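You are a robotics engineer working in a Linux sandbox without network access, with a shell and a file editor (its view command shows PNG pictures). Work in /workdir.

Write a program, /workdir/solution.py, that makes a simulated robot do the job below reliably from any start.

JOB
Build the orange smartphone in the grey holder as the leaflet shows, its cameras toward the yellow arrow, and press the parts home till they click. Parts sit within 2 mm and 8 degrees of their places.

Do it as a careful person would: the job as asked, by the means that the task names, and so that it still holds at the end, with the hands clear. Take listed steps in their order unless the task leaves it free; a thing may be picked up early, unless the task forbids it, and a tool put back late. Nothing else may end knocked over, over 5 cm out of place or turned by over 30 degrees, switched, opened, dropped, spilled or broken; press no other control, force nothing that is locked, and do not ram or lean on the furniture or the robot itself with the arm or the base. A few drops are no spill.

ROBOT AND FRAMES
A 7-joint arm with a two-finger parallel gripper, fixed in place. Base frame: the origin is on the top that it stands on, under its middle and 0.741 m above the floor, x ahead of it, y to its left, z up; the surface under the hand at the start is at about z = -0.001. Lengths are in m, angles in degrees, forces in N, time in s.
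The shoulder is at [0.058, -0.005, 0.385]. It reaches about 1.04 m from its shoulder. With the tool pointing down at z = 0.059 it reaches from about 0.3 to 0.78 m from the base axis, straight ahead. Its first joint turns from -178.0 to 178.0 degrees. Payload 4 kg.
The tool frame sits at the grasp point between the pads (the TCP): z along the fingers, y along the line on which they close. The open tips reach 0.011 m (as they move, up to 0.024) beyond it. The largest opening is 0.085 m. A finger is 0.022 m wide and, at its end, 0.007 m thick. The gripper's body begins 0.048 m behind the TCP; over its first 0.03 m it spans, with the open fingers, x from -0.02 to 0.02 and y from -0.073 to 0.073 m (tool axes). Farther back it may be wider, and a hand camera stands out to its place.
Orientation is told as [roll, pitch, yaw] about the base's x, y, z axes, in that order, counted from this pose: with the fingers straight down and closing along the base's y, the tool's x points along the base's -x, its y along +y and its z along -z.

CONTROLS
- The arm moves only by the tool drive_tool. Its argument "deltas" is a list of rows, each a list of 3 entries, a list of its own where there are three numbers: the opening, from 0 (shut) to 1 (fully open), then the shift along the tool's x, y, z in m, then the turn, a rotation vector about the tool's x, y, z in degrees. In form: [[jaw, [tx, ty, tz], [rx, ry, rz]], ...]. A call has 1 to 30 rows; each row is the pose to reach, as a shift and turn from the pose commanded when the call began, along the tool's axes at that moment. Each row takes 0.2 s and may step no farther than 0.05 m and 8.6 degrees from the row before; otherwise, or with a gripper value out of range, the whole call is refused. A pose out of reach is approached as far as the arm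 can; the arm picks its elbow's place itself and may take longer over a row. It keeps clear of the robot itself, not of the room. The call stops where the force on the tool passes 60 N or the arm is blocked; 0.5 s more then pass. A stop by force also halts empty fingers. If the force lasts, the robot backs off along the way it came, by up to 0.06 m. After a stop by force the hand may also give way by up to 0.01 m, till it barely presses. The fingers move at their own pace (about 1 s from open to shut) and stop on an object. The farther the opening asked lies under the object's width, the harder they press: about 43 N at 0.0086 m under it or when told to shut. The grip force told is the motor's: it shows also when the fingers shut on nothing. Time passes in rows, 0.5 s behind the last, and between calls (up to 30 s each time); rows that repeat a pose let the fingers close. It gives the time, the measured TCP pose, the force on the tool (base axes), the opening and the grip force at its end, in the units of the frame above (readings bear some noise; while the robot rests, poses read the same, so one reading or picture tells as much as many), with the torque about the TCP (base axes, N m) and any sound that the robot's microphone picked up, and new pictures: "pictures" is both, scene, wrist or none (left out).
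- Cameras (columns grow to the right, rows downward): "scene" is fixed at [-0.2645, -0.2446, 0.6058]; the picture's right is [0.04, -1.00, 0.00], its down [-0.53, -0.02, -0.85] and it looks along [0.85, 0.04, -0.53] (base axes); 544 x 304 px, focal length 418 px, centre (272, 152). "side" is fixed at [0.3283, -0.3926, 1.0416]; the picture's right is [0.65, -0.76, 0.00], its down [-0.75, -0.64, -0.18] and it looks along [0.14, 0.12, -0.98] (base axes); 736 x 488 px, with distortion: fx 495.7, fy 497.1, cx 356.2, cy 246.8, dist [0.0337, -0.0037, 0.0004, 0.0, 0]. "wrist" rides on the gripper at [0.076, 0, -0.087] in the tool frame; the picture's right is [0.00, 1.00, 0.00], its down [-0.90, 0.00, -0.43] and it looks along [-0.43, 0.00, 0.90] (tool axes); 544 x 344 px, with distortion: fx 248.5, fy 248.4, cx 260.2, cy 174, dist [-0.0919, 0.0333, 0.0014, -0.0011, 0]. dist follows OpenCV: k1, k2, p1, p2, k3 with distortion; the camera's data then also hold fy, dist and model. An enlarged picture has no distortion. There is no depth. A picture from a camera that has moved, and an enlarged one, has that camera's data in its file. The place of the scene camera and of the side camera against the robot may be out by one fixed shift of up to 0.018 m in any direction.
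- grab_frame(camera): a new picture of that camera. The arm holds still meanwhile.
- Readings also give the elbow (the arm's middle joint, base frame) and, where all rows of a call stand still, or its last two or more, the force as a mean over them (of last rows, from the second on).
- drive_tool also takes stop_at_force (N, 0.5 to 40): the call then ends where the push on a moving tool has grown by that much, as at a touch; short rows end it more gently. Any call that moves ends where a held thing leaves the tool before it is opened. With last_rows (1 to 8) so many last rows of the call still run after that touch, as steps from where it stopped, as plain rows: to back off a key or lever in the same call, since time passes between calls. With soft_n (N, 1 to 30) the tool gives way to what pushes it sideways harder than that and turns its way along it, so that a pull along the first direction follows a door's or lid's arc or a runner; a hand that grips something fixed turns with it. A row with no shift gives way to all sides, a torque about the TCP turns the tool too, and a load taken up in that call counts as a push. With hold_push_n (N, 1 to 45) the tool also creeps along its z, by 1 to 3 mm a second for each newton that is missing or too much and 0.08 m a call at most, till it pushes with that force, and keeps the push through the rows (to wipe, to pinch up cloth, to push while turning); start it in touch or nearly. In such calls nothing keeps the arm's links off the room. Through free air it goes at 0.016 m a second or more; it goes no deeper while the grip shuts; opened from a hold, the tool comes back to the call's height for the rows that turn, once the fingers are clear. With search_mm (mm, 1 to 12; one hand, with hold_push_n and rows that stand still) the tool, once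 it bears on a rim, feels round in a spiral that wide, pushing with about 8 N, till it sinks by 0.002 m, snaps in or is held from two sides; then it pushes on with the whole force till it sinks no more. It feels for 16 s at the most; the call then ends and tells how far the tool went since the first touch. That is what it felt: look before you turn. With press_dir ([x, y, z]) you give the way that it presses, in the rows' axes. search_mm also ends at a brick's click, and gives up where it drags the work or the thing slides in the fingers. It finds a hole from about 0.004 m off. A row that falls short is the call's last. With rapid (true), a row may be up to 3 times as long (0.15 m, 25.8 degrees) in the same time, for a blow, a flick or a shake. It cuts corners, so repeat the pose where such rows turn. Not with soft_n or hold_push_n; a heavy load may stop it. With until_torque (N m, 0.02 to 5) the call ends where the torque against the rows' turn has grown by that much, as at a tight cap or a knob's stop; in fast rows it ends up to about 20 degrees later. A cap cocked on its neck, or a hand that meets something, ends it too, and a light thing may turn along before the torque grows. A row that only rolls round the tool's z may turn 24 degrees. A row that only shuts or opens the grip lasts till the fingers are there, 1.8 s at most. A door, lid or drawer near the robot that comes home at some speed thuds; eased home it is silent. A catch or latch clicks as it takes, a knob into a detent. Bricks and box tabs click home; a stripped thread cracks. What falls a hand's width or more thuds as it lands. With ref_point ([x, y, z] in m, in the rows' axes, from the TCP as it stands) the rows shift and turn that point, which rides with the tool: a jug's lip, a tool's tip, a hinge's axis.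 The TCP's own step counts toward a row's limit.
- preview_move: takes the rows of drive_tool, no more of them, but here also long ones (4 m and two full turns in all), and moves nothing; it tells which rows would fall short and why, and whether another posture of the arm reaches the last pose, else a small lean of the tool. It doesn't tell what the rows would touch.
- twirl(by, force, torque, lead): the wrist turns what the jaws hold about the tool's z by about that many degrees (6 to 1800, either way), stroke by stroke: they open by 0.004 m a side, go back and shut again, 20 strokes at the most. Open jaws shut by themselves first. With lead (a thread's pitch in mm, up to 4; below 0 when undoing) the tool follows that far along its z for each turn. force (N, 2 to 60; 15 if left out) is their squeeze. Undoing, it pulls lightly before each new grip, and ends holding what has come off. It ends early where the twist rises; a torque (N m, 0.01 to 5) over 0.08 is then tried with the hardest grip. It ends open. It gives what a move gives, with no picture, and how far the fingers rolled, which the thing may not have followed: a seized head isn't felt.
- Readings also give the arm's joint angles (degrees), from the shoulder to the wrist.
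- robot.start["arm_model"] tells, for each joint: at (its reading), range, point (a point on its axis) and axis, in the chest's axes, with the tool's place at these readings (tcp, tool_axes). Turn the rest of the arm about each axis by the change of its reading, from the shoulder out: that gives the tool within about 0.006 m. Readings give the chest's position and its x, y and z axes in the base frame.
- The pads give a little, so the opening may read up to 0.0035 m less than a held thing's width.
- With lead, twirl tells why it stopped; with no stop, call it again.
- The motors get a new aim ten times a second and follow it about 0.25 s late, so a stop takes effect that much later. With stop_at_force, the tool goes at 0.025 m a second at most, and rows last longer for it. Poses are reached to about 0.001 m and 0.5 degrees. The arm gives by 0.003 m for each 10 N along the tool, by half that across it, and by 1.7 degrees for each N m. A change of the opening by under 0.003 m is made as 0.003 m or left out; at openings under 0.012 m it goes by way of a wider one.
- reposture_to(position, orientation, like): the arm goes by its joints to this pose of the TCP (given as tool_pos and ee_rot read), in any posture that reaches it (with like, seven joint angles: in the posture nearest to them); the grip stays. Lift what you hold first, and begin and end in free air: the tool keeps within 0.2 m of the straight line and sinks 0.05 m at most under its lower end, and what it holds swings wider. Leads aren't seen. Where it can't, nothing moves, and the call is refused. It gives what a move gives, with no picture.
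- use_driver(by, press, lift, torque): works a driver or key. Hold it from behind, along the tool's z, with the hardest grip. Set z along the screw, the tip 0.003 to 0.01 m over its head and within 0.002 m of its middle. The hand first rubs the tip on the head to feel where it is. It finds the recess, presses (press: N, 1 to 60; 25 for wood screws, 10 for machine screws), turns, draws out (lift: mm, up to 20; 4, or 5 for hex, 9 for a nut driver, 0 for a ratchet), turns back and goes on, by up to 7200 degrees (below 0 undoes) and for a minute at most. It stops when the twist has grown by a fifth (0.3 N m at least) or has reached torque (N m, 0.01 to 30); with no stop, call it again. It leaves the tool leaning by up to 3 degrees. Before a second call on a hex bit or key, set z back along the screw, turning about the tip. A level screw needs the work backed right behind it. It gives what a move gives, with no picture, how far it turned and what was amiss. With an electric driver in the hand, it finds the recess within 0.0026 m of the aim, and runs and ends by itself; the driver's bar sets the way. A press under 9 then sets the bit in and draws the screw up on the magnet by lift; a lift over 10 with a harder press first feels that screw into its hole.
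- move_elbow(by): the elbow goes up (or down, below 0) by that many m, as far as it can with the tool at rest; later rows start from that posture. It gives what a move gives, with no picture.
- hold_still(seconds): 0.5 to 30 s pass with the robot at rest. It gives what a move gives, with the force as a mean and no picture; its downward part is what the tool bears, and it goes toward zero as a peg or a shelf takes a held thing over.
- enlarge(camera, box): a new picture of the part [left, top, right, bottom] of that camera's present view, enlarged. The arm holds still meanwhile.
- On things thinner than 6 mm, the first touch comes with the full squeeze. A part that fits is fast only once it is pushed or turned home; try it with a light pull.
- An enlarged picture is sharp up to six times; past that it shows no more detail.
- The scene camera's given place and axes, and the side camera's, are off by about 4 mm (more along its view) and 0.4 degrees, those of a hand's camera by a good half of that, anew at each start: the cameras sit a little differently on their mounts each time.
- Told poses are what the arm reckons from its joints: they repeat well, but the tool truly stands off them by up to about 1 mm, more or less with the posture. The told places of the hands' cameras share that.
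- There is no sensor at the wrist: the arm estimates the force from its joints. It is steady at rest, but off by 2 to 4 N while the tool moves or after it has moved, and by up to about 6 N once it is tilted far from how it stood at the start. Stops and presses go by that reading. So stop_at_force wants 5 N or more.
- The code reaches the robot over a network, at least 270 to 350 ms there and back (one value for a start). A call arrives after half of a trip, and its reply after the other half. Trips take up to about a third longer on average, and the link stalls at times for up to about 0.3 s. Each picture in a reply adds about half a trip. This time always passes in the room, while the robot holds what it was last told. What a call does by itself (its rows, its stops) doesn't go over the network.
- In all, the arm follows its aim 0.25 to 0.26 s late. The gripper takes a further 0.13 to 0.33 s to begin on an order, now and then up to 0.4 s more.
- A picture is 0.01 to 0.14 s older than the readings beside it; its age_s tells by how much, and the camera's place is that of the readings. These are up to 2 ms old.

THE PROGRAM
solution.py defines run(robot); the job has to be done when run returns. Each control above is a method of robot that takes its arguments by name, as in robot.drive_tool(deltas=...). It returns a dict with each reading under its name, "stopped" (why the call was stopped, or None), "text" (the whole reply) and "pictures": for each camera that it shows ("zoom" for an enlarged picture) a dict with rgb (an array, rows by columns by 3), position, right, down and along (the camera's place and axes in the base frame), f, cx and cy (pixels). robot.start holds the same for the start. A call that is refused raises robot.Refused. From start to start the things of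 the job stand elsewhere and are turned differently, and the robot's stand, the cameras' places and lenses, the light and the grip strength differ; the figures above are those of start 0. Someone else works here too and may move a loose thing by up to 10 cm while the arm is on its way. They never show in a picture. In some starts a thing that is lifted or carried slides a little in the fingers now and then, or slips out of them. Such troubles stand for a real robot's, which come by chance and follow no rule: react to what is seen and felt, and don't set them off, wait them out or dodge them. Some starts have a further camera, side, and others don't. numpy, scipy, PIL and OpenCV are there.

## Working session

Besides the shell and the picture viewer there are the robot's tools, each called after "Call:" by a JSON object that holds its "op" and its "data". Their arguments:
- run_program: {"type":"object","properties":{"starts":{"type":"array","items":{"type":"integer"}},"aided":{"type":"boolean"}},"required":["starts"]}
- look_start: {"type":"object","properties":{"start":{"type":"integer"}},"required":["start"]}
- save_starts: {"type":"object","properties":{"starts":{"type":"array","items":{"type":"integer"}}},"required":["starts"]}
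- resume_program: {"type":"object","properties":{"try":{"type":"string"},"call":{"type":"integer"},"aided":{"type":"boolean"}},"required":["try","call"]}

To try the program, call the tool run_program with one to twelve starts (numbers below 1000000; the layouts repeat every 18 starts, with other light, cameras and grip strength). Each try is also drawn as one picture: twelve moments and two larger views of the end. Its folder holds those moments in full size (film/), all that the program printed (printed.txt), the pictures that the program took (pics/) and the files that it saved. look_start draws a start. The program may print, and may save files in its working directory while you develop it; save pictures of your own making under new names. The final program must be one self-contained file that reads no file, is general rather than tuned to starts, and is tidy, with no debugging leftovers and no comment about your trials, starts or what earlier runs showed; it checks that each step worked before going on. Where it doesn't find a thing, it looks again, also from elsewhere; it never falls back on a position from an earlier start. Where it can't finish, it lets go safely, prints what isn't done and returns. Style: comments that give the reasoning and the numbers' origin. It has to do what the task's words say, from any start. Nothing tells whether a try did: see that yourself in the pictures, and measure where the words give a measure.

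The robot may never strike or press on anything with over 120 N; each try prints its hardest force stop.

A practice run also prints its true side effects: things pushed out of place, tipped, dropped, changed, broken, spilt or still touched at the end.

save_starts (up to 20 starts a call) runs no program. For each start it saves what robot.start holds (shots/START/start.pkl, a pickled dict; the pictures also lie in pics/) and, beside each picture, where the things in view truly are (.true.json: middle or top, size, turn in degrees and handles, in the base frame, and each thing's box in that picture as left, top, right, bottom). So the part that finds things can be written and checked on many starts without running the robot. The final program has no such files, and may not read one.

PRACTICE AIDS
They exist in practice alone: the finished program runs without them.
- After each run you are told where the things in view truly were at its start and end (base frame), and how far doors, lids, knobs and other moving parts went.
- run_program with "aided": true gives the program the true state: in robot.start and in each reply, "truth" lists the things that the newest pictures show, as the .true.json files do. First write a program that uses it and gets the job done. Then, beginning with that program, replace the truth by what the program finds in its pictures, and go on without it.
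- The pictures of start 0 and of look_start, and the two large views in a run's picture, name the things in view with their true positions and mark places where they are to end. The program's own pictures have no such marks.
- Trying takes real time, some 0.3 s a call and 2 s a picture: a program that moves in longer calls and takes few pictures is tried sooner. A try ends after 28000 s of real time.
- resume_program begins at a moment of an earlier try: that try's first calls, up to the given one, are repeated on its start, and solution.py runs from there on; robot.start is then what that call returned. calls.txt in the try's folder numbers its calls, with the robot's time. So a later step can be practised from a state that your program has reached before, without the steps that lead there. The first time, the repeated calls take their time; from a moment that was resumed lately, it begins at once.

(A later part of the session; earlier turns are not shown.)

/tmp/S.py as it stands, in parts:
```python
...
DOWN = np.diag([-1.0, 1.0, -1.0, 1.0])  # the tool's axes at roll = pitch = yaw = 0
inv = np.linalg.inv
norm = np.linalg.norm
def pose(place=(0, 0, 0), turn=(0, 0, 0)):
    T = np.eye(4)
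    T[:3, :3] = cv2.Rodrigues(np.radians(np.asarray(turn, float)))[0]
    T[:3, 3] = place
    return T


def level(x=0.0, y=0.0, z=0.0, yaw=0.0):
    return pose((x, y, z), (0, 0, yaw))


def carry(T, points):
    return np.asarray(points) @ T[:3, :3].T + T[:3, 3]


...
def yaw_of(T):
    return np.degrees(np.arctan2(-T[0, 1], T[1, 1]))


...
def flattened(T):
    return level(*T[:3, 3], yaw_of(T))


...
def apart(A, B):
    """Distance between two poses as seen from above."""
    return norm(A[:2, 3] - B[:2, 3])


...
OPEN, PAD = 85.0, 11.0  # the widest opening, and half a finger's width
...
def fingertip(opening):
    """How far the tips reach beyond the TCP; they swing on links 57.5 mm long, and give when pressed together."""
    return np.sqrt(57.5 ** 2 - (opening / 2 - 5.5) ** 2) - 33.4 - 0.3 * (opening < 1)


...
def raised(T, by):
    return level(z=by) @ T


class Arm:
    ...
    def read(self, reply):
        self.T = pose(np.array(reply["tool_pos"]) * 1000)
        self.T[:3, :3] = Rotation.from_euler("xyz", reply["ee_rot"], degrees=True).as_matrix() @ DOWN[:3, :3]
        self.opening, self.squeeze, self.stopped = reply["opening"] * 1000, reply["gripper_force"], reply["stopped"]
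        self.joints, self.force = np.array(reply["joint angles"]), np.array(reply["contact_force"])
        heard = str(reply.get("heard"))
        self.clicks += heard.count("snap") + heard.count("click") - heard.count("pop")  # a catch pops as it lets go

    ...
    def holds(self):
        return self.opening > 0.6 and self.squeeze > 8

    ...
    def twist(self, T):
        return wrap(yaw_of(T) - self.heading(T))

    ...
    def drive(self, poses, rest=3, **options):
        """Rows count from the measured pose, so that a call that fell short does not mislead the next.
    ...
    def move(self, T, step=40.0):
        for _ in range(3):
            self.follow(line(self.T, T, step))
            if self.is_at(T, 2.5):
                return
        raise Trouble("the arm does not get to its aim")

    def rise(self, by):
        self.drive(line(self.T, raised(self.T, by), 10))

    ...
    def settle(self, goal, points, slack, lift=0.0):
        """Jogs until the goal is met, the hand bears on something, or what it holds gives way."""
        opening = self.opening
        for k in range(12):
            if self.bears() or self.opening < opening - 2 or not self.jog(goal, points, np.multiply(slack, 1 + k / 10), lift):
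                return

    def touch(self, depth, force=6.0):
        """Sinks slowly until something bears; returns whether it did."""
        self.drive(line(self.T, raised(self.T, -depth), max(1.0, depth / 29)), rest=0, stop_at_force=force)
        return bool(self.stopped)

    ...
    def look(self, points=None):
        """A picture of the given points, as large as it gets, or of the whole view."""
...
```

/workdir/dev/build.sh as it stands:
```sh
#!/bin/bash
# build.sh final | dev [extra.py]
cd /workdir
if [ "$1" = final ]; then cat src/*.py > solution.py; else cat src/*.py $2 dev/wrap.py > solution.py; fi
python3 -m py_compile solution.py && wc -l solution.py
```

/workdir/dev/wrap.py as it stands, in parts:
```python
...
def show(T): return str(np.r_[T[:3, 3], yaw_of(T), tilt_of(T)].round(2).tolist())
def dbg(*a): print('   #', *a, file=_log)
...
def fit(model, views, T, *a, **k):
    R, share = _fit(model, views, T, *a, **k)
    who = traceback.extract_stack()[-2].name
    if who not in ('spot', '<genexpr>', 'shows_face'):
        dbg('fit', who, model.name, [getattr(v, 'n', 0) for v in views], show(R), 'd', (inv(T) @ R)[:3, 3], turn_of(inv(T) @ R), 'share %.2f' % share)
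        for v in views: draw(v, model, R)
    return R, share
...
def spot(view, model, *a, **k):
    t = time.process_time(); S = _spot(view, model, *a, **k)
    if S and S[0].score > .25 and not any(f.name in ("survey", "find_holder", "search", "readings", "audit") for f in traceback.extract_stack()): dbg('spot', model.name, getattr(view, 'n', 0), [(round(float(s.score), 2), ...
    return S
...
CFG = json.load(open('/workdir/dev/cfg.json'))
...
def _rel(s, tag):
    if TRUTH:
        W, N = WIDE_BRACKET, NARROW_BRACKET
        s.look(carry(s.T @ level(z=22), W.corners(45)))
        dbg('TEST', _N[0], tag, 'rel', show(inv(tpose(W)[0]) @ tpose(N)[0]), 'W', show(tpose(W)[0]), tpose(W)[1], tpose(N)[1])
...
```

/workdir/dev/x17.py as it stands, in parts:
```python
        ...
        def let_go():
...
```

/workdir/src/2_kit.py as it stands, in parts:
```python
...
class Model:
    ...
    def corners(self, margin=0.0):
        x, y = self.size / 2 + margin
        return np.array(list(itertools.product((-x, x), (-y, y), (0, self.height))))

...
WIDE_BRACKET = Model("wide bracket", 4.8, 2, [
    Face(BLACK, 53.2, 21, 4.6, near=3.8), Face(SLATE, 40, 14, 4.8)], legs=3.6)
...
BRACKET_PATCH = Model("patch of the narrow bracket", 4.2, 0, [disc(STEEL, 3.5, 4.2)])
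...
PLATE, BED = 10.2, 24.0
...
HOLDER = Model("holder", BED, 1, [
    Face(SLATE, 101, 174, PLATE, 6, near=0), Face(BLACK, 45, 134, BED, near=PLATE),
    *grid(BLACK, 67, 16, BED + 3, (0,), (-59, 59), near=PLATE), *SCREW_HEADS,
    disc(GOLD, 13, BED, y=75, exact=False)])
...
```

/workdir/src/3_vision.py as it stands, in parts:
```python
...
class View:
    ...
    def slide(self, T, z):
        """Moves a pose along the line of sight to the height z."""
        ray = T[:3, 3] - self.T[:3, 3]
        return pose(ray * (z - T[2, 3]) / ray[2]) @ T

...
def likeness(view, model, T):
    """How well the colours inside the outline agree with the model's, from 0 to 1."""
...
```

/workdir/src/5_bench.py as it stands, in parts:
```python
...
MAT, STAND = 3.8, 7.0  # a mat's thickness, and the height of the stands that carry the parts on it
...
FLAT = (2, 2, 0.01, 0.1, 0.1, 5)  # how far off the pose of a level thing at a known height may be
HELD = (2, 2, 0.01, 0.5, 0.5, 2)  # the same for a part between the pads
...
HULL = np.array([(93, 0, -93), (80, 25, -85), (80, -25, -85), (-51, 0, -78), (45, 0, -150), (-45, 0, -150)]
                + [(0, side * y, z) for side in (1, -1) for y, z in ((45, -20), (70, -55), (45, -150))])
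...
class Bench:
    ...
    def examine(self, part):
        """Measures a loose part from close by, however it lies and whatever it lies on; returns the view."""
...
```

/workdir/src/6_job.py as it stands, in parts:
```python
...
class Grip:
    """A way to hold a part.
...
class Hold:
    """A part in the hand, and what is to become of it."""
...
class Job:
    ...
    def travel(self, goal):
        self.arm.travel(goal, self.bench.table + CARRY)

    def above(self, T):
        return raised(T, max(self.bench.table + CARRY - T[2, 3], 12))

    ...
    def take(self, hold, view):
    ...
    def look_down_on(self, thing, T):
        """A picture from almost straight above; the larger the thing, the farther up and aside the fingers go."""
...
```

View /tmp/m.png

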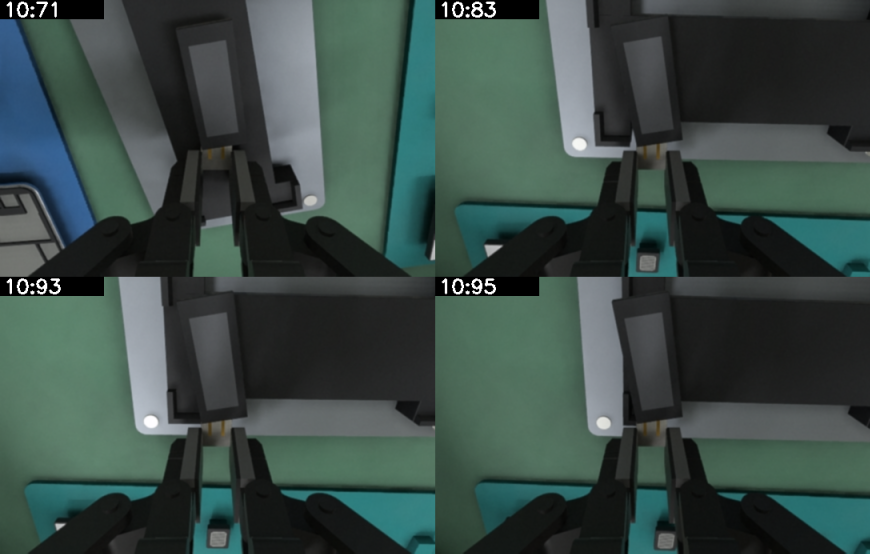

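```bash
cd /workdir; cat > dev/pair7.txt <<'E'
wide = WIDE_BRACKET; gap, slant, up = CFG['v'][os.getcwd().split('start')[-1]]
job.look_down_on(wide, job.at[wide])
view, (long, broad) = bench.examine(wide), wide.size / 2
steel, end, side = max((likeness(view, BRACKET_PATCH, job.at[wide] @ level(end * (long + 4), side * 7)), end, side) for end in (1, -1) for side in (1, -1))
corner = level(end * long, side * broad)
grip = corner @ level(yaw=end * side * 10) @ level(end * (PAD + gap), -side * 6.5, fingertip(14), 90 - 90 * end) @ DOWN
hands = [job.at[HOLDER] @ level(yaw=yaw) @ level(end * 68.2, -side * 33.5, BED) @ level(yaw=slant) @ level(end * PAD, -side * 8.5, 0, 90 - 90 * end) @ DOWN for yaw in (90, -90)]
hand = min(hands, key=lambda H: abs(arm.twist(H)))
way = -side * np.sign(carry(inv(job.at[HOLDER]), hand[:3, 3])[0]) * job.at[HOLDER][:3, 0]; rim = level(*hand[:3, 3], np.degrees(np.arctan2(-way[0], way[1])))
g = Grip(2 * broad, level(yaw=90 - 90 * end), 7, 0, 0.3, 4.8)
arm.jaw = 50; job.travel(job.above(job.at[wide] @ g.T)); job.take(Hold(wide, g, 0), bench.examine(wide))
P = level(*job.at[HOLDER][:2, 3], bench.table + BED + 6, yaw_of(rim))
job.travel(P @ g.T); arm.drive([arm.T] * 25); arm.drive([arm.T] * 25); _rel(arm, 'there'); arm.touch(10); job.let_go()
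z = bench.table + BED
arm.jaw = 26
job.travel(raised(flattened(job.at[wide]) @ grip, 40)); v = bench.examine(wide)
T = flattened(job.at[wide]); T = flattened(fit(wide, [v], v.slide(T, z + 0.6), FLAT)[0]); T[2, 3] = z + 0.2
arm.move(raised(T @ grip, 2)); arm.settle(T @ grip, HULL[:2] * 0.1, (.3, .3, .3)); arm.grip(16); arm.grip(0); _rel(arm, 'grip %.1f %.0f F %s' % (arm.opening, arm.squeeze, arm.force))
held = inv(arm.T) @ raised(T, 0.4); hand[2, 3] = arm.T[2, 3] + up
arm.rise(10)
job.travel(hand); arm.settle(hand, HULL[:2] * 0.1, (.25, .25, .25))
v = arm.look(carry(arm.T @ held, wide.corners(20))); s = spot(v, wide, arm.T @ held, 8, 10, HELD)[0]; dbg('TEST', 'seen %.2f' % s.score, 'corner in hand', show(DOWN @ inv(arm.T) @ flattened(s.T) @ corner))
_rel(arm, 'ready F %s' % arm.force)
start = arm.T
for k in range(1, 20):
    arm.drive([pose(way * 2.5) @ arm.T], rest=8)
    _rel(arm, 'at %s F %s o %.1f' % (np.round(carry(inv(rim), arm.T[:3, 3]) - carry(inv(rim), start[:3, 3]), 1), np.round(arm.force @ rim[:3, :3]), arm.opening))
    if norm(arm.force) > 47: arm.drive([arm.T] * 27); _rel(arm, 'waited %s' % np.round(arm.force @ rim[:3, :3]))
    if norm(arm.force) > 47 or not arm.holds() or apart(arm.T, start) > 18: break
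arm.rise(15); _rel(arm, 'up'); arm.grip(30)
E
cat > dev/cfg.json <<'E'
{"tries":6,"real":630,"calls":1600,"only":["frame","wide"],"groups":{"46":["code","pair7.txt"],"28":["code","pair7.txt"],"10":["code","pair7.txt"]},"v":{"10":[0.8,0,0.4],"28":[0.8,0,0.4]}}
E
python3 - <<'E'
s=open('/workdir/dev/pair7.txt').read()
s=s.replace("level(end * 68.2,","level(end * 68.0,")
open('/workdir/dev/pair7.txt','w').write(s)
E
sed -i 's/"10":\[0.8,0,0.4\],"28":\[0.8,0,0.4\]/"10":[2.5,0,0.4],"28":[1.5,0,0.4]/' dev/cfg.json; dev/build.sh dev dev/x17.py
```

```text
2088 solution.py
```

Call:
{"op": "run_program", "data": {"starts": [10,28], "aided": true}}

```text
start 10: the program ran to its end; ended at 179 s after 93 calls; force stops 0; side effects: none; picture: runs/078_start10/film.png
truly, at the start (base frame, m): small phone frame middle [0.422, 0.079, 0.011], turned -144.0 degrees; phone earpiece middle [0.552, -0.049, 0.011], turned -144.0 degrees; headphone jack middle [0.625, 0.004, 0.011], turned -144.0 degrees; sim reader middle [0.514, 0.078, 0.011], turned -144.0 degrees; memory card reader middle [0.551, 0.105, 0.011], turned -144.0 degrees; vibration motor middle [0.482, 0.123, 0.011], turned -144.0 degrees; phone loudspeaker middle [0.256, -0.144, 0.011], turned -138.0 degrees; rear camera middle [0.515, -0.076, 0.012], turned -144.0 degrees; front camera middle [0.59, -0.022, 0.011], turned -144.0 degrees; small main board middle [0.494, -0.017, 0.01], turned -144.0 degrees; large shield middle [0.551, 0.025, 0.011], turned -144.0 degrees; small shield middle [0.591, 0.054, 0.011], turned -144.0 degrees; charging port board middle [0.483, 0.186, 0.011], turned -144.0 degrees; small phone battery middle [0.201, -0.093, 0.011], turned -138.0 degrees;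 wide board bracket middle [0.334, -0.276, 0.009], turned -129.0 degrees; narrow antenna bracket middle [0.34, -0.27, 0.008], turned -138.0 degrees
truly, at the end (base frame, m): small phone frame middle [0.422, 0.079, 0.011], turned -144.0 degrees; phone earpiece middle [0.552, -0.049, 0.011], turned -144.0 degrees; headphone jack middle [0.625, 0.004, 0.011], turned -144.0 degrees; sim reader middle [0.514, 0.078, 0.011], turned -144.0 degrees; memory card reader middle [0.551, 0.105, 0.011], turned -144.0 degrees; vibration motor middle [0.482, 0.123, 0.011], turned -144.0 degrees; phone loudspeaker middle [0.256, -0.144, 0.011], turned -138.0 degrees; rear camera middle [0.515, -0.076, 0.012], turned -144.0 degrees; front camera middle [0.59, -0.022, 0.011], turned -144.0 degrees; small main board middle [0.494, -0.017, 0.01], turned -144.0 degrees; large shield middle [0.551, 0.025, 0.011], turned -144.0 degrees; small shield middle [0.591, 0.054, 0.011], turned -144.0 degrees; charging port board middle [0.483, 0.186, 0.011], turned -144.0 degrees; small phone battery middle [0.201, -0.093, 0.011], turned -138.0 degrees; wide board bracket middle [0.377, -0.084, 0.025], turned -46.0 degrees; narrow antenna bracket middle [0.372, -0.078, 0.024], turned -56.0 degrees
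calls 93 real 114 cpu 9

start 28: the program ran to its end; ended at 164 s after 88 calls; force stops 0; side effects: ph low bracket is still touched; picture: runs/078_start28/film.png
truly, at the start (base frame, m): small phone frame middle [0.422, 0.079, 0.009], turned -144.0 degrees; phone earpiece middle [0.552, -0.049, 0.009], turned -144.0 degrees; headphone jack middle [0.625, 0.004, 0.009], turned -144.0 degrees; sim reader middle [0.514, 0.078, 0.009], turned -144.0 degrees; memory card reader middle [0.551, 0.105, 0.009], turned -144.0 degrees; vibration motor middle [0.482, 0.123, 0.009], turned -144.0 degrees; phone loudspeaker middle [0.256, -0.144, 0.009], turned -138.0 degrees; rear camera middle [0.515, -0.076, 0.01], turned -144.0 degrees; front camera middle [0.59, -0.022, 0.009], turned -144.0 degrees; small main board middle [0.494, -0.017, 0.008], turned -144.0 degrees; large shield middle [0.551, 0.025, 0.008], turned -144.0 degrees; small shield middle [0.591, 0.054, 0.008], turned -144.0 degrees; charging port board middle [0.483, 0.186, 0.009], turned -144.0 degrees; small phone battery middle [0.201, -0.093, 0.009], turned -138.0 degrees; wide board bracket middle [0.334, -0.276, 0.007], turned -129.0 degrees; narrow antenna bracket middle [0.34, -0.27, 0.006], turned -138.0 degrees
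truly, at the end (base frame, m): small phone frame middle [0.422, 0.079, 0.009], turned -144.0 degrees; phone earpiece middle [0.552, -0.049, 0.009], turned -144.0 degrees; headphone jack middle [0.625, 0.004, 0.009], turned -144.0 degrees; sim reader middle [0.514, 0.078, 0.009], turned -144.0 degrees; memory card reader middle [0.551, 0.105, 0.009], turned -144.0 degrees; vibration motor middle [0.482, 0.123, 0.009], turned -144.0 degrees; phone loudspeaker middle [0.256, -0.144, 0.009], turned -138.0 degrees; rear camera middle [0.515, -0.076, 0.01], turned -144.0 degrees; front camera middle [0.59, -0.022, 0.009], turned -144.0 degrees; small main board middle [0.494, -0.017, 0.008], turned -144.0 degrees; large shield middle [0.551, 0.025, 0.008], turned -144.0 degrees; small shield middle [0.591, 0.054, 0.008], turned -144.0 degrees; charging port board middle [0.483, 0.186, 0.009], turned -144.0 degrees; small phone battery middle [0.201, -0.093, 0.009], turned -138.0 degrees; wide board bracket middle [0.323, -0.088, 0.027], turned -35.0 degrees; narrow antenna bracket middle [0.315, -0.081, 0.026], turned -45.0 degrees
calls 88 real 110 cpu 10
```

```bash
cd /workdir; grep -h -E "TEST|Trouble:" runs/078*/log.txt | cut -c1-180
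```

```text
   # TEST 70 there rel [-8.51, 1.27, -1.0, -10.0, 0.0] W [378.0, -85.0, 28.0, -46.0, 0.0] 1 2
   # TEST 80 grip 0.0 40 F [-2.1  1.8 -0.1] rel [-7.79, 0.57, 0.0, -10.0, 0.0] W [377.0, -84.0, 22.0, -46.0, 0.0] 2 0
   # TEST seen 0.18 corner in hand [-9.05, -10.45, -23.56, -179.71, 0.14]
   # TEST 87 ready F [ 0.2  2.7 -1.6] rel [-7.79, 0.57, 0.0, -10.0, 0.0] W [377.0, -84.0, 22.0, -46.0, 0.0] 2 0
   # TEST 89 at [-0.1  2.  -0.1] F [-2. -0. -1.] o 0.0 rel [-7.79, 0.57, 0.0, -10.0, 0.0] W [377.0, -84.0, 22.0, -46.0, 0.0] 2 0
   # TEST 91 up rel [-7.79, 0.57, 0.0, -10.0, 0.0] W [377.0, -84.0, 22.0, -46.0, 0.0] 2 0
   # TEST 70 there rel [-7.81, 1.99, -2.0, -10.0, 0.0] W [377.0, -85.0, 26.0, -46.0, 0.0] 1 2
   # TEST 83 grip 13.9 44 F [-2.3  2.8  5.3] rel [-8.49, 1.41, 0.0, -10.0, 0.0] W [377.0, -85.0, 20.0, -45.0, 0.0] 3 1
<run_path>.Trouble: the hand met something
<run_path>.Trouble: the hand met something
```

```bash
cd /workdir; cat > dev/pair7.txt <<'E'
wide = WIDE_BRACKET; gap, clear, up = CFG['v'][os.getcwd().split('start')[-1]]
job.look_down_on(wide, job.at[wide])
view, (long, broad) = bench.examine(wide), wide.size / 2
steel, end, side = max((likeness(view, BRACKET_PATCH, job.at[wide] @ level(end * (long + 4), side * 7)), end, side) for end in (1, -1) for side in (1, -1))
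corner = level(end * long, side * broad)
hands = [job.at[HOLDER] @ level(yaw=yaw) @ level(end * (67 + clear), -side * 33.5, BED) @ level(end * PAD, -side * 10, 0, 90 - 90 * end) @ DOWN for yaw in (90, -90)]
hand = min(hands, key=lambda H: abs(arm.twist(H)))
way = -np.sign(carry(inv(job.at[HOLDER]), hand[:3, 3])[0]) * job.at[HOLDER][:3, 0]; rim = level(*hand[:3, 3], np.degrees(np.arctan2(-way[0], way[1])))
def grab(z, gap):
    grip = corner @ level(yaw=end * side * 10) @ level(end * (PAD + gap), -side * 6.5, fingertip(14), 90 - 90 * end) @ DOWN
    arm.jaw = 26
    job.travel(raised(flattened(job.at[wide]) @ grip, 40)); v = bench.examine(wide)
    T = flattened(job.at[wide]); T = flattened(fit(wide, [v], v.slide(T, z + 0.6), FLAT)[0]); T[2, 3] = z + 0.2
    arm.move(raised(T @ grip, 2)); arm.settle(T @ grip, HULL[:2] * 0.1, (.3, .3, .3)); arm.grip(16); arm.grip(0); _rel(arm, 'grip %.1f %.0f F %s' % (arm.opening, arm.squeeze, arm.force))
    return inv(arm.T) @ raised(T, 0.4)
held = grab(bench.table + MAT + 3, 0.8)
arm.rise(20)
P = level(*job.at[HOLDER][:2, 3], bench.table + BED + 6, yaw_of(rim))
job.travel(P @ inv(held)); arm.drive([arm.T] * 25); _rel(arm, 'there'); arm.rise(-4); arm.grip(22); job.at[wide] = arm.T @ held; arm.rise(20)
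held = grab(bench.table + BED, gap); hand[2, 3] = arm.T[2, 3] + up
arm.rise(10)
job.travel(hand); arm.settle(hand, HULL[:2] * 0.1, (.25, .25, .25))
v = arm.look(carry(arm.T @ held, wide.corners(20))); s = spot(v, wide, arm.T @ held, 8, 10, HELD)[0]; dbg('TEST', 'seen %.2f' % s.score, 'corner in hand', show(DOWN @ inv(arm.T) @ flattened(s.T) @ corner))
_rel(arm, 'ready F %s' % arm.force)
start = arm.T
for k in range(1, 22):
    arm.drive([pose(way * 3) @ arm.T], rest=8)
    _rel(arm, 'at %s F %s o %.1f' % (np.round(carry(inv(rim), arm.T[:3, 3]) - carry(inv(rim), start[:3, 3]), 1), np.round(arm.force @ rim[:3, :3]), arm.opening))
    if norm(arm.force) > 47: arm.drive([arm.T] * 27); _rel(arm, 'waited %s' % np.round(arm.force @ rim[:3, :3]))
    if norm(arm.force) > 47 or not arm.holds() or apart(arm.T, start) > 20: break
arm.rise(15); _rel(arm, 'up'); arm.grip(30)
E
cat > dev/cfg.json <<'E'
{"tries":6,"real":630,"calls":1600,"only":["frame","wide"],"groups":{"46":["code","pair7.txt"],"28":["code","pair7.txt"],"10":["code","pair7.txt"]},"v":{"10":[3.5,2.2,0.3],"28":[3,2,0.1]}}
E
dev/build.sh dev dev/x17.py
```

```text
2088 solution.py
```

Call:
{"op": "run_program", "data": {"starts": [10,28], "aided": true}}

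```text
start 10: the program ran to its end; ended at 145 s after 83 calls; force stops 0; side effects: none; picture: runs/079_start10/film.png
truly, at the start (base frame, m): small phone frame middle [0.422, 0.079, 0.011], turned -144.0 degrees; phone earpiece middle [0.552, -0.049, 0.011], turned -144.0 degrees; headphone jack middle [0.625, 0.004, 0.011], turned -144.0 degrees; sim reader middle [0.514, 0.078, 0.011], turned -144.0 degrees; memory card reader middle [0.551, 0.105, 0.011], turned -144.0 degrees; vibration motor middle [0.482, 0.123, 0.011], turned -144.0 degrees; phone loudspeaker middle [0.256, -0.144, 0.011], turned -138.0 degrees; rear camera middle [0.515, -0.076, 0.012], turned -144.0 degrees; front camera middle [0.59, -0.022, 0.011], turned -144.0 degrees; small main board middle [0.494, -0.017, 0.01], turned -144.0 degrees; large shield middle [0.551, 0.025, 0.011], turned -144.0 degrees; small shield middle [0.591, 0.054, 0.011], turned -144.0 degrees; charging port board middle [0.483, 0.186, 0.011], turned -144.0 degrees; small phone battery middle [0.201, -0.093, 0.011], turned -138.0 degrees; wide board bracket middle [0.334, -0.276, 0.009], turned -129.0 degrees; narrow antenna bracket middle [0.34, -0.27, 0.008], turned -138.0 degrees
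truly, at the end (base frame, m): small phone frame middle [0.422, 0.079, 0.011], turned -144.0 degrees; phone earpiece middle [0.552, -0.049, 0.011], turned -144.0 degrees; headphone jack middle [0.625, 0.004, 0.011], turned -144.0 degrees; sim reader middle [0.514, 0.078, 0.011], turned -144.0 degrees; memory card reader middle [0.551, 0.105, 0.011], turned -144.0 degrees; vibration motor middle [0.482, 0.123, 0.011], turned -144.0 degrees; phone loudspeaker middle [0.256, -0.144, 0.011], turned -138.0 degrees; rear camera middle [0.515, -0.076, 0.012], turned -144.0 degrees; front camera middle [0.59, -0.022, 0.011], turned -144.0 degrees; small main board middle [0.494, -0.017, 0.01], turned -144.0 degrees; large shield middle [0.551, 0.025, 0.011], turned -144.0 degrees; small shield middle [0.591, 0.054, 0.011], turned -144.0 degrees; charging port board middle [0.483, 0.186, 0.011], turned -144.0 degrees; small phone battery middle [0.201, -0.093, 0.011], turned -138.0 degrees; wide board bracket middle [0.367, -0.114, 0.02], turned 19.0 degrees; narrow antenna bracket middle [0.356, -0.117, 0.015], turned 9.0 degrees
calls 83 real 95 cpu 9

start 28: the program ran to its end; ended at 167 s after 86 calls; force stops 0; side effects: none; picture: runs/079_start28/film.png
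truly, at the start (base frame, m): small phone frame middle [0.422, 0.079, 0.009], turned -144.0 degrees; phone earpiece middle [0.552, -0.049, 0.009], turned -144.0 degrees; headphone jack middle [0.625, 0.004, 0.009], turned -144.0 degrees; sim reader middle [0.514, 0.078, 0.009], turned -144.0 degrees; memory card reader middle [0.551, 0.105, 0.009], turned -144.0 degrees; vibration motor middle [0.482, 0.123, 0.009], turned -144.0 degrees; phone loudspeaker middle [0.256, -0.144, 0.009], turned -138.0 degrees; rear camera middle [0.515, -0.076, 0.01], turned -144.0 degrees; front camera middle [0.59, -0.022, 0.009], turned -144.0 degrees; small main board middle [0.494, -0.017, 0.008], turned -144.0 degrees; large shield middle [0.551, 0.025, 0.008], turned -144.0 degrees; small shield middle [0.591, 0.054, 0.008], turned -144.0 degrees; charging port board middle [0.483, 0.186, 0.009], turned -144.0 degrees; small phone battery middle [0.201, -0.093, 0.009], turned -138.0 degrees; wide board bracket middle [0.334, -0.276, 0.007], turned -129.0 degrees; narrow antenna bracket middle [0.34, -0.27, 0.006], turned -138.0 degrees
truly, at the end (base frame, m): small phone frame middle [0.422, 0.079, 0.009], turned -144.0 degrees; phone earpiece middle [0.552, -0.049, 0.009], turned -144.0 degrees; headphone jack middle [0.625, 0.004, 0.009], turned -144.0 degrees; sim reader middle [0.514, 0.078, 0.009], turned -144.0 degrees; memory card reader middle [0.551, 0.105, 0.009], turned -144.0 degrees; vibration motor middle [0.482, 0.123, 0.009], turned -144.0 degrees; phone loudspeaker middle [0.256, -0.144, 0.009], turned -138.0 degrees; rear camera middle [0.515, -0.076, 0.01], turned -144.0 degrees; front camera middle [0.59, -0.022, 0.009], turned -144.0 degrees;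 small main board middle [0.494, -0.017, 0.008], turned -144.0 degrees; large shield middle [0.551, 0.025, 0.008], turned -144.0 degrees; small shield middle [0.591, 0.054, 0.008], turned -144.0 degrees; charging port board middle [0.483, 0.186, 0.009], turned -144.0 degrees; small phone battery middle [0.201, -0.093, 0.009], turned -138.0 degrees; wide board bracket middle [0.383, -0.09, 0.023], turned -56.0 degrees; narrow antenna bracket middle [0.378, -0.079, 0.022], turned -66.0 degrees
calls 86 real 106 cpu 8
```

```bash
cd /workdir; grep -h -E "TEST|Trouble:" runs/079*/log.txt | cut -c1-180
```

```text
   # TEST 56 grip 14.0 50 F [-0.4  2.  -2.3] rel [-8.42, 1.03, 0.0, -9.0, 0.0] W [334.0, -276.0, 6.0, -128.0, 0.0] 3 0
   # TEST 61 there rel [-11.34, 1.22, 0.0, -9.0, 0.0] W [380.0, -88.0, 29.0, -46.0, 0.0] 2 0
   # TEST 71 grip 0.0 40 F [-2.8  1.1 -2.2] rel [-11.38, 0.74, -5.0, -10.0, 0.0] W [367.0, -114.0, 8.0, 19.0, 0.0] 22 21
   # TEST seen 0.13 corner in hand [-17.56, -11.79, -23.74, 179.61, 0.0]
   # TEST 77 ready F [-1.3  0.6 -1.8] rel [-11.38, 0.74, -5.0, -10.0, 0.0] W [367.0, -114.0, 8.0, 19.0, 0.0] 22 21
   # TEST 79 at [ 0.1  3.2 -0.2] F [ 1. -0. -1.] o 0.0 rel [-11.38, 0.74, -5.0, -10.0, 0.0] W [367.0, -114.0, 8.0, 19.0, 0.0] 22 21
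   # TEST 81 up rel [-11.38, 0.74, -5.0, -10.0, 0.0] W [367.0, -114.0, 8.0, 19.0, 0.0] 22 21
   # TEST 52 grip 13.9 42 F [0.  2.4 4.1] rel [-8.4, 1.18, 0.0, -10.0, 0.0] W [334.0, -276.0, 4.0, -127.0, 0.0] 5 0
   # TEST 57 there rel [-12.73, 1.41, 0.0, -10.0, 0.0] W [382.0, -88.0, 27.0, -45.0, 0.0] 6 0
   # TEST 67 grip 0.0 34 F [-1.4  2.6  1.4] rel [-11.92, 2.01, 0.0, -10.0, 0.0] W [383.0, -90.0, 20.0, -56.0, 0.0] 1 0
   # TEST seen 0.18 corner in hand [-14.75, -11.25, -24.09, 179.55, 0.2]
   # TEST 80 ready F [-1.1  3.7  2.4] rel [-11.92, 2.01, 0.0, -10.0, 0.0] W [383.0, -90.0, 20.0, -56.0, 0.0] 1 0
   # TEST 82 at [-0.3  3.5 -0.1] F [-5.  2.  3.] o 0.0 rel [-11.92, 2.01, 0.0, -10.0, 0.0] W [383.0, -90.0, 20.0, -56.0, 0.0] 1 0
   # TEST 84 up rel [-11.92, 2.01, 0.0, -10.0, 0.0] W [383.0, -90.0, 20.0, -56.0, 0.0] 1 0
```

```bash
cd /workdir; python3 - <<'E'
s=open('dev/pair7.txt').read()
a=s.index("P = level(*job.at[HOLDER][:2, 3]"); b=s.index("job.travel(hand);")
s=s[:a]+"hand[2, 3] = bench.table + BED - 0.8 + fingertip(14) + up\njob.travel(raised(hand, 10)); arm.drive([arm.T] * 25)\n"+s[b:]
s=s.replace("arm.move(raised(T @ grip, 2)); arm.settle","arm.jaw = 19; arm.move(raised(T @ grip, 2)); arm.touch(10); T[2, 3] = arm.T[2, 3] - fingertip(19) + 3.2; dbg('TEST ground', T[2, 3] - z - 0.2); arm.rise(3); arm.settle")
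s=s.replace("grab(bench.table + MAT + 3, 0.8)","grab(bench.table + MAT + 3, gap)")
open('dev/pair7.txt','w').write(s)
E
cat > dev/cfg.json <<'E'
{"tries":6,"real":630,"calls":1600,"only":["frame","wide"],"groups":{"46":["code","pair7.txt"],"28":["code","pair7.txt"],"10":["code","pair7.txt"]},"v":{"10":[0.6,2.0,0.3],"28":[0.6,2,0.3]}}
E
dev/build.sh dev dev/x17.py
```

```text
2088 solution.py
```

Call:
{"op": "run_program", "data": {"starts": [10,28], "aided": true}}

```text
start 10: the program ran to its end; ended at 151 s after 90 calls; force stops 0; side effects: none; picture: runs/080_start10/film.png
truly, at the start (base frame, m): small phone frame middle [0.422, 0.079, 0.011], turned -144.0 degrees; phone earpiece middle [0.552, -0.049, 0.011], turned -144.0 degrees; headphone jack middle [0.625, 0.004, 0.011], turned -144.0 degrees; sim reader middle [0.514, 0.078, 0.011], turned -144.0 degrees; memory card reader middle [0.551, 0.105, 0.011], turned -144.0 degrees; vibration motor middle [0.482, 0.123, 0.011], turned -144.0 degrees; phone loudspeaker middle [0.256, -0.144, 0.011], turned -138.0 degrees; rear camera middle [0.515, -0.076, 0.012], turned -144.0 degrees; front camera middle [0.59, -0.022, 0.011], turned -144.0 degrees; small main board middle [0.494, -0.017, 0.01], turned -144.0 degrees; large shield middle [0.551, 0.025, 0.011], turned -144.0 degrees; small shield middle [0.591, 0.054, 0.011], turned -144.0 degrees; charging port board middle [0.483, 0.186, 0.011], turned -144.0 degrees; small phone battery middle [0.201, -0.093, 0.011], turned -138.0 degrees; wide board bracket middle [0.334, -0.276, 0.009], turned -129.0 degrees; narrow antenna bracket middle [0.34, -0.27, 0.008], turned -138.0 degrees
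truly, at the end (base frame, m): small phone frame middle [0.422, 0.079, 0.011], turned -144.0 degrees; phone earpiece middle [0.552, -0.049, 0.011], turned -144.0 degrees; headphone jack middle [0.625, 0.004, 0.011], turned -144.0 degrees; sim reader middle [0.514, 0.078, 0.011], turned -144.0 degrees; memory card reader middle [0.551, 0.105, 0.011], turned -144.0 degrees; vibration motor middle [0.482, 0.123, 0.011], turned -144.0 degrees; phone loudspeaker middle [0.256, -0.144, 0.011], turned -138.0 degrees; rear camera middle [0.515, -0.076, 0.012], turned -144.0 degrees; front camera middle [0.59, -0.022, 0.011], turned -144.0 degrees; small main board middle [0.494, -0.017, 0.01], turned -144.0 degrees; large shield middle [0.551, 0.025, 0.011], turned -144.0 degrees; small shield middle [0.591, 0.054, 0.011], turned -144.0 degrees; charging port board middle [0.483, 0.186, 0.011], turned -144.0 degrees; small phone battery middle [0.201, -0.093, 0.011], turned -138.0 degrees; wide board bracket middle [0.335, -0.077, 0.027], turned -48.0 degrees; narrow antenna bracket middle [0.327, -0.067, 0.026], turned -57.0 degrees
calls 90 real 114 cpu 9

start 28: the program ran to its end; ended at 133 s after 74 calls; force stops 0; side effects: ph low bracket is still touched; picture: runs/080_start28/film.png
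truly, at the start (base frame, m): small phone frame middle [0.422, 0.079, 0.009], turned -144.0 degrees; phone earpiece middle [0.552, -0.049, 0.009], turned -144.0 degrees; headphone jack middle [0.625, 0.004, 0.009], turned -144.0 degrees; sim reader middle [0.514, 0.078, 0.009], turned -144.0 degrees; memory card reader middle [0.551, 0.105, 0.009], turned -144.0 degrees; vibration motor middle [0.482, 0.123, 0.009], turned -144.0 degrees; phone loudspeaker middle [0.256, -0.144, 0.009], turned -138.0 degrees; rear camera middle [0.515, -0.076, 0.01], turned -144.0 degrees; front camera middle [0.59, -0.022, 0.009], turned -144.0 degrees; small main board middle [0.494, -0.017, 0.008], turned -144.0 degrees; large shield middle [0.551, 0.025, 0.008], turned -144.0 degrees; small shield middle [0.591, 0.054, 0.008], turned -144.0 degrees; charging port board middle [0.483, 0.186, 0.009], turned -144.0 degrees; small phone battery middle [0.201, -0.093, 0.009], turned -138.0 degrees; wide board bracket middle [0.334, -0.276, 0.007], turned -129.0 degrees; narrow antenna bracket middle [0.34, -0.27, 0.006], turned -138.0 degrees
truly, at the end (base frame, m): small phone frame middle [0.422, 0.079, 0.009], turned -144.0 degrees; phone earpiece middle [0.552, -0.049, 0.009], turned -144.0 degrees; headphone jack middle [0.625, 0.004, 0.009], turned -144.0 degrees; sim reader middle [0.514, 0.078, 0.009], turned -144.0 degrees; memory card reader middle [0.551, 0.105, 0.009], turned -144.0 degrees; vibration motor middle [0.482, 0.123, 0.009], turned -144.0 degrees; phone loudspeaker middle [0.256, -0.144, 0.009], turned -138.0 degrees; rear camera middle [0.515, -0.076, 0.01], turned -144.0 degrees; front camera middle [0.59, -0.022, 0.009], turned -144.0 degrees;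 small main board middle [0.494, -0.017, 0.008], turned -144.0 degrees; large shield middle [0.551, 0.025, 0.008], turned -144.0 degrees; small shield middle [0.591, 0.054, 0.008], turned -144.0 degrees; charging port board middle [0.483, 0.186, 0.009], turned -144.0 degrees; small phone battery middle [0.201, -0.093, 0.009], turned -138.0 degrees; wide board bracket middle [0.332, -0.09, 0.044], turned -36.0 degrees; narrow antenna bracket middle [0.323, -0.081, 0.042], turned -45.0 degrees
calls 74 real 93 cpu 10
```

```bash
cd /workdir; grep -h -E "TEST|Trouble:" runs/080*/log.txt | cut -c1-180
```

```text
   # TEST ground -0.12434874752190589
   # TEST 60 grip 14.5 50 F [-3.   0.7 -2.3] rel [-7.57, 1.92, 0.0, -9.0, 0.0] W [334.0, -276.0, 6.0, -126.0, 0.0] 3 0
   # TEST seen 0.76 corner in hand [-16.02, -6.92, -23.45, -167.7, 0.22]
   # TEST 70 ready F [-0.4  0.2  0.6] rel [-11.93, 1.6, 1.0, -9.0, 0.0] W [323.0, -88.0, 22.0, -34.0, 0.0] 4 0
   # TEST 72 at [-0.1  2.9 -0.1] F [-1. -1. -1.] o 14.0 rel [-12.76, 1.04, 1.0, -9.0, 0.0] W [325.0, -86.0, 22.0, -34.0, 0.0] 5 0
   # TEST 74 at [ 0.1  3.5 -0.2] F [-1. -5. -0.] o 14.0 rel [-13.35, 1.64, 1.0, -9.0, 0.0] W [326.0, -86.0, 22.0, -35.0, 0.0] 5 0
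   # TEST 76 at [-0.5  3.9 -0.2] F [ -0. -10.  -1.] o 14.0 rel [-12.53, 2.21, 0.0, -9.0, 0.0] W [325.0, -86.0, 23.0, -35.0, 0.0] 2 1
   # TEST 78 at [-0.5  4.2 -0.2] F [ -0. -15.   0.] o 14.0 rel [-13.38, 1.4, 0.0, -9.0, 0.0] W [325.0, -86.0, 23.0, -36.0, 0.0] 2 1
   # TEST 80 at [-1.1  4.9  0. ] F [ -1. -19.   2.] o 14.0 rel [-12.63, 1.55, 0.0, -9.0, 0.0] W [324.0, -86.0, 23.0, -38.0, 0.0] 4 1
   # TEST 82 at [-1.5  5.6  0.2] F [ -1. -22.   1.] o 14.0 rel [-12.68, 1.11, 0.0, -9.0, 0.0] W [323.0, -86.0, 23.0, -40.0, 0.0] 2 1
   # TEST 84 at [-1.6  6.   0.2] F [ -0. -28.   2.] o 14.0 rel [-11.97, 1.34, 0.0, -9.0, 0.0] W [322.0, -87.0, 23.0, -42.0, 0.0] 2 2
   # TEST 86 at [-0.  24.3  2.3] F [-2.  0.  4.] o 14.5 rel [-12.89, 1.93, 0.0, -9.0, 0.0] W [335.0, -79.0, 25.0, -49.0, 0.0] 3 4
   # TEST 88 up rel [-13.55, 1.18, 0.0, -9.0, 0.0] W [335.0, -79.0, 38.0, -49.0, 0.0] 3 3
   # TEST ground -0.4243487475219066
   # TEST 67 grip 13.9 43 F [-0.6  3.9  3.5] rel [-8.4, 1.18, 0.0, -10.0, 0.0] W [334.0, -276.0, 4.0, -127.0, 0.0] 3 0
<run_path>.Trouble: the hand met something
<run_path>.Trouble: the hand met something
```

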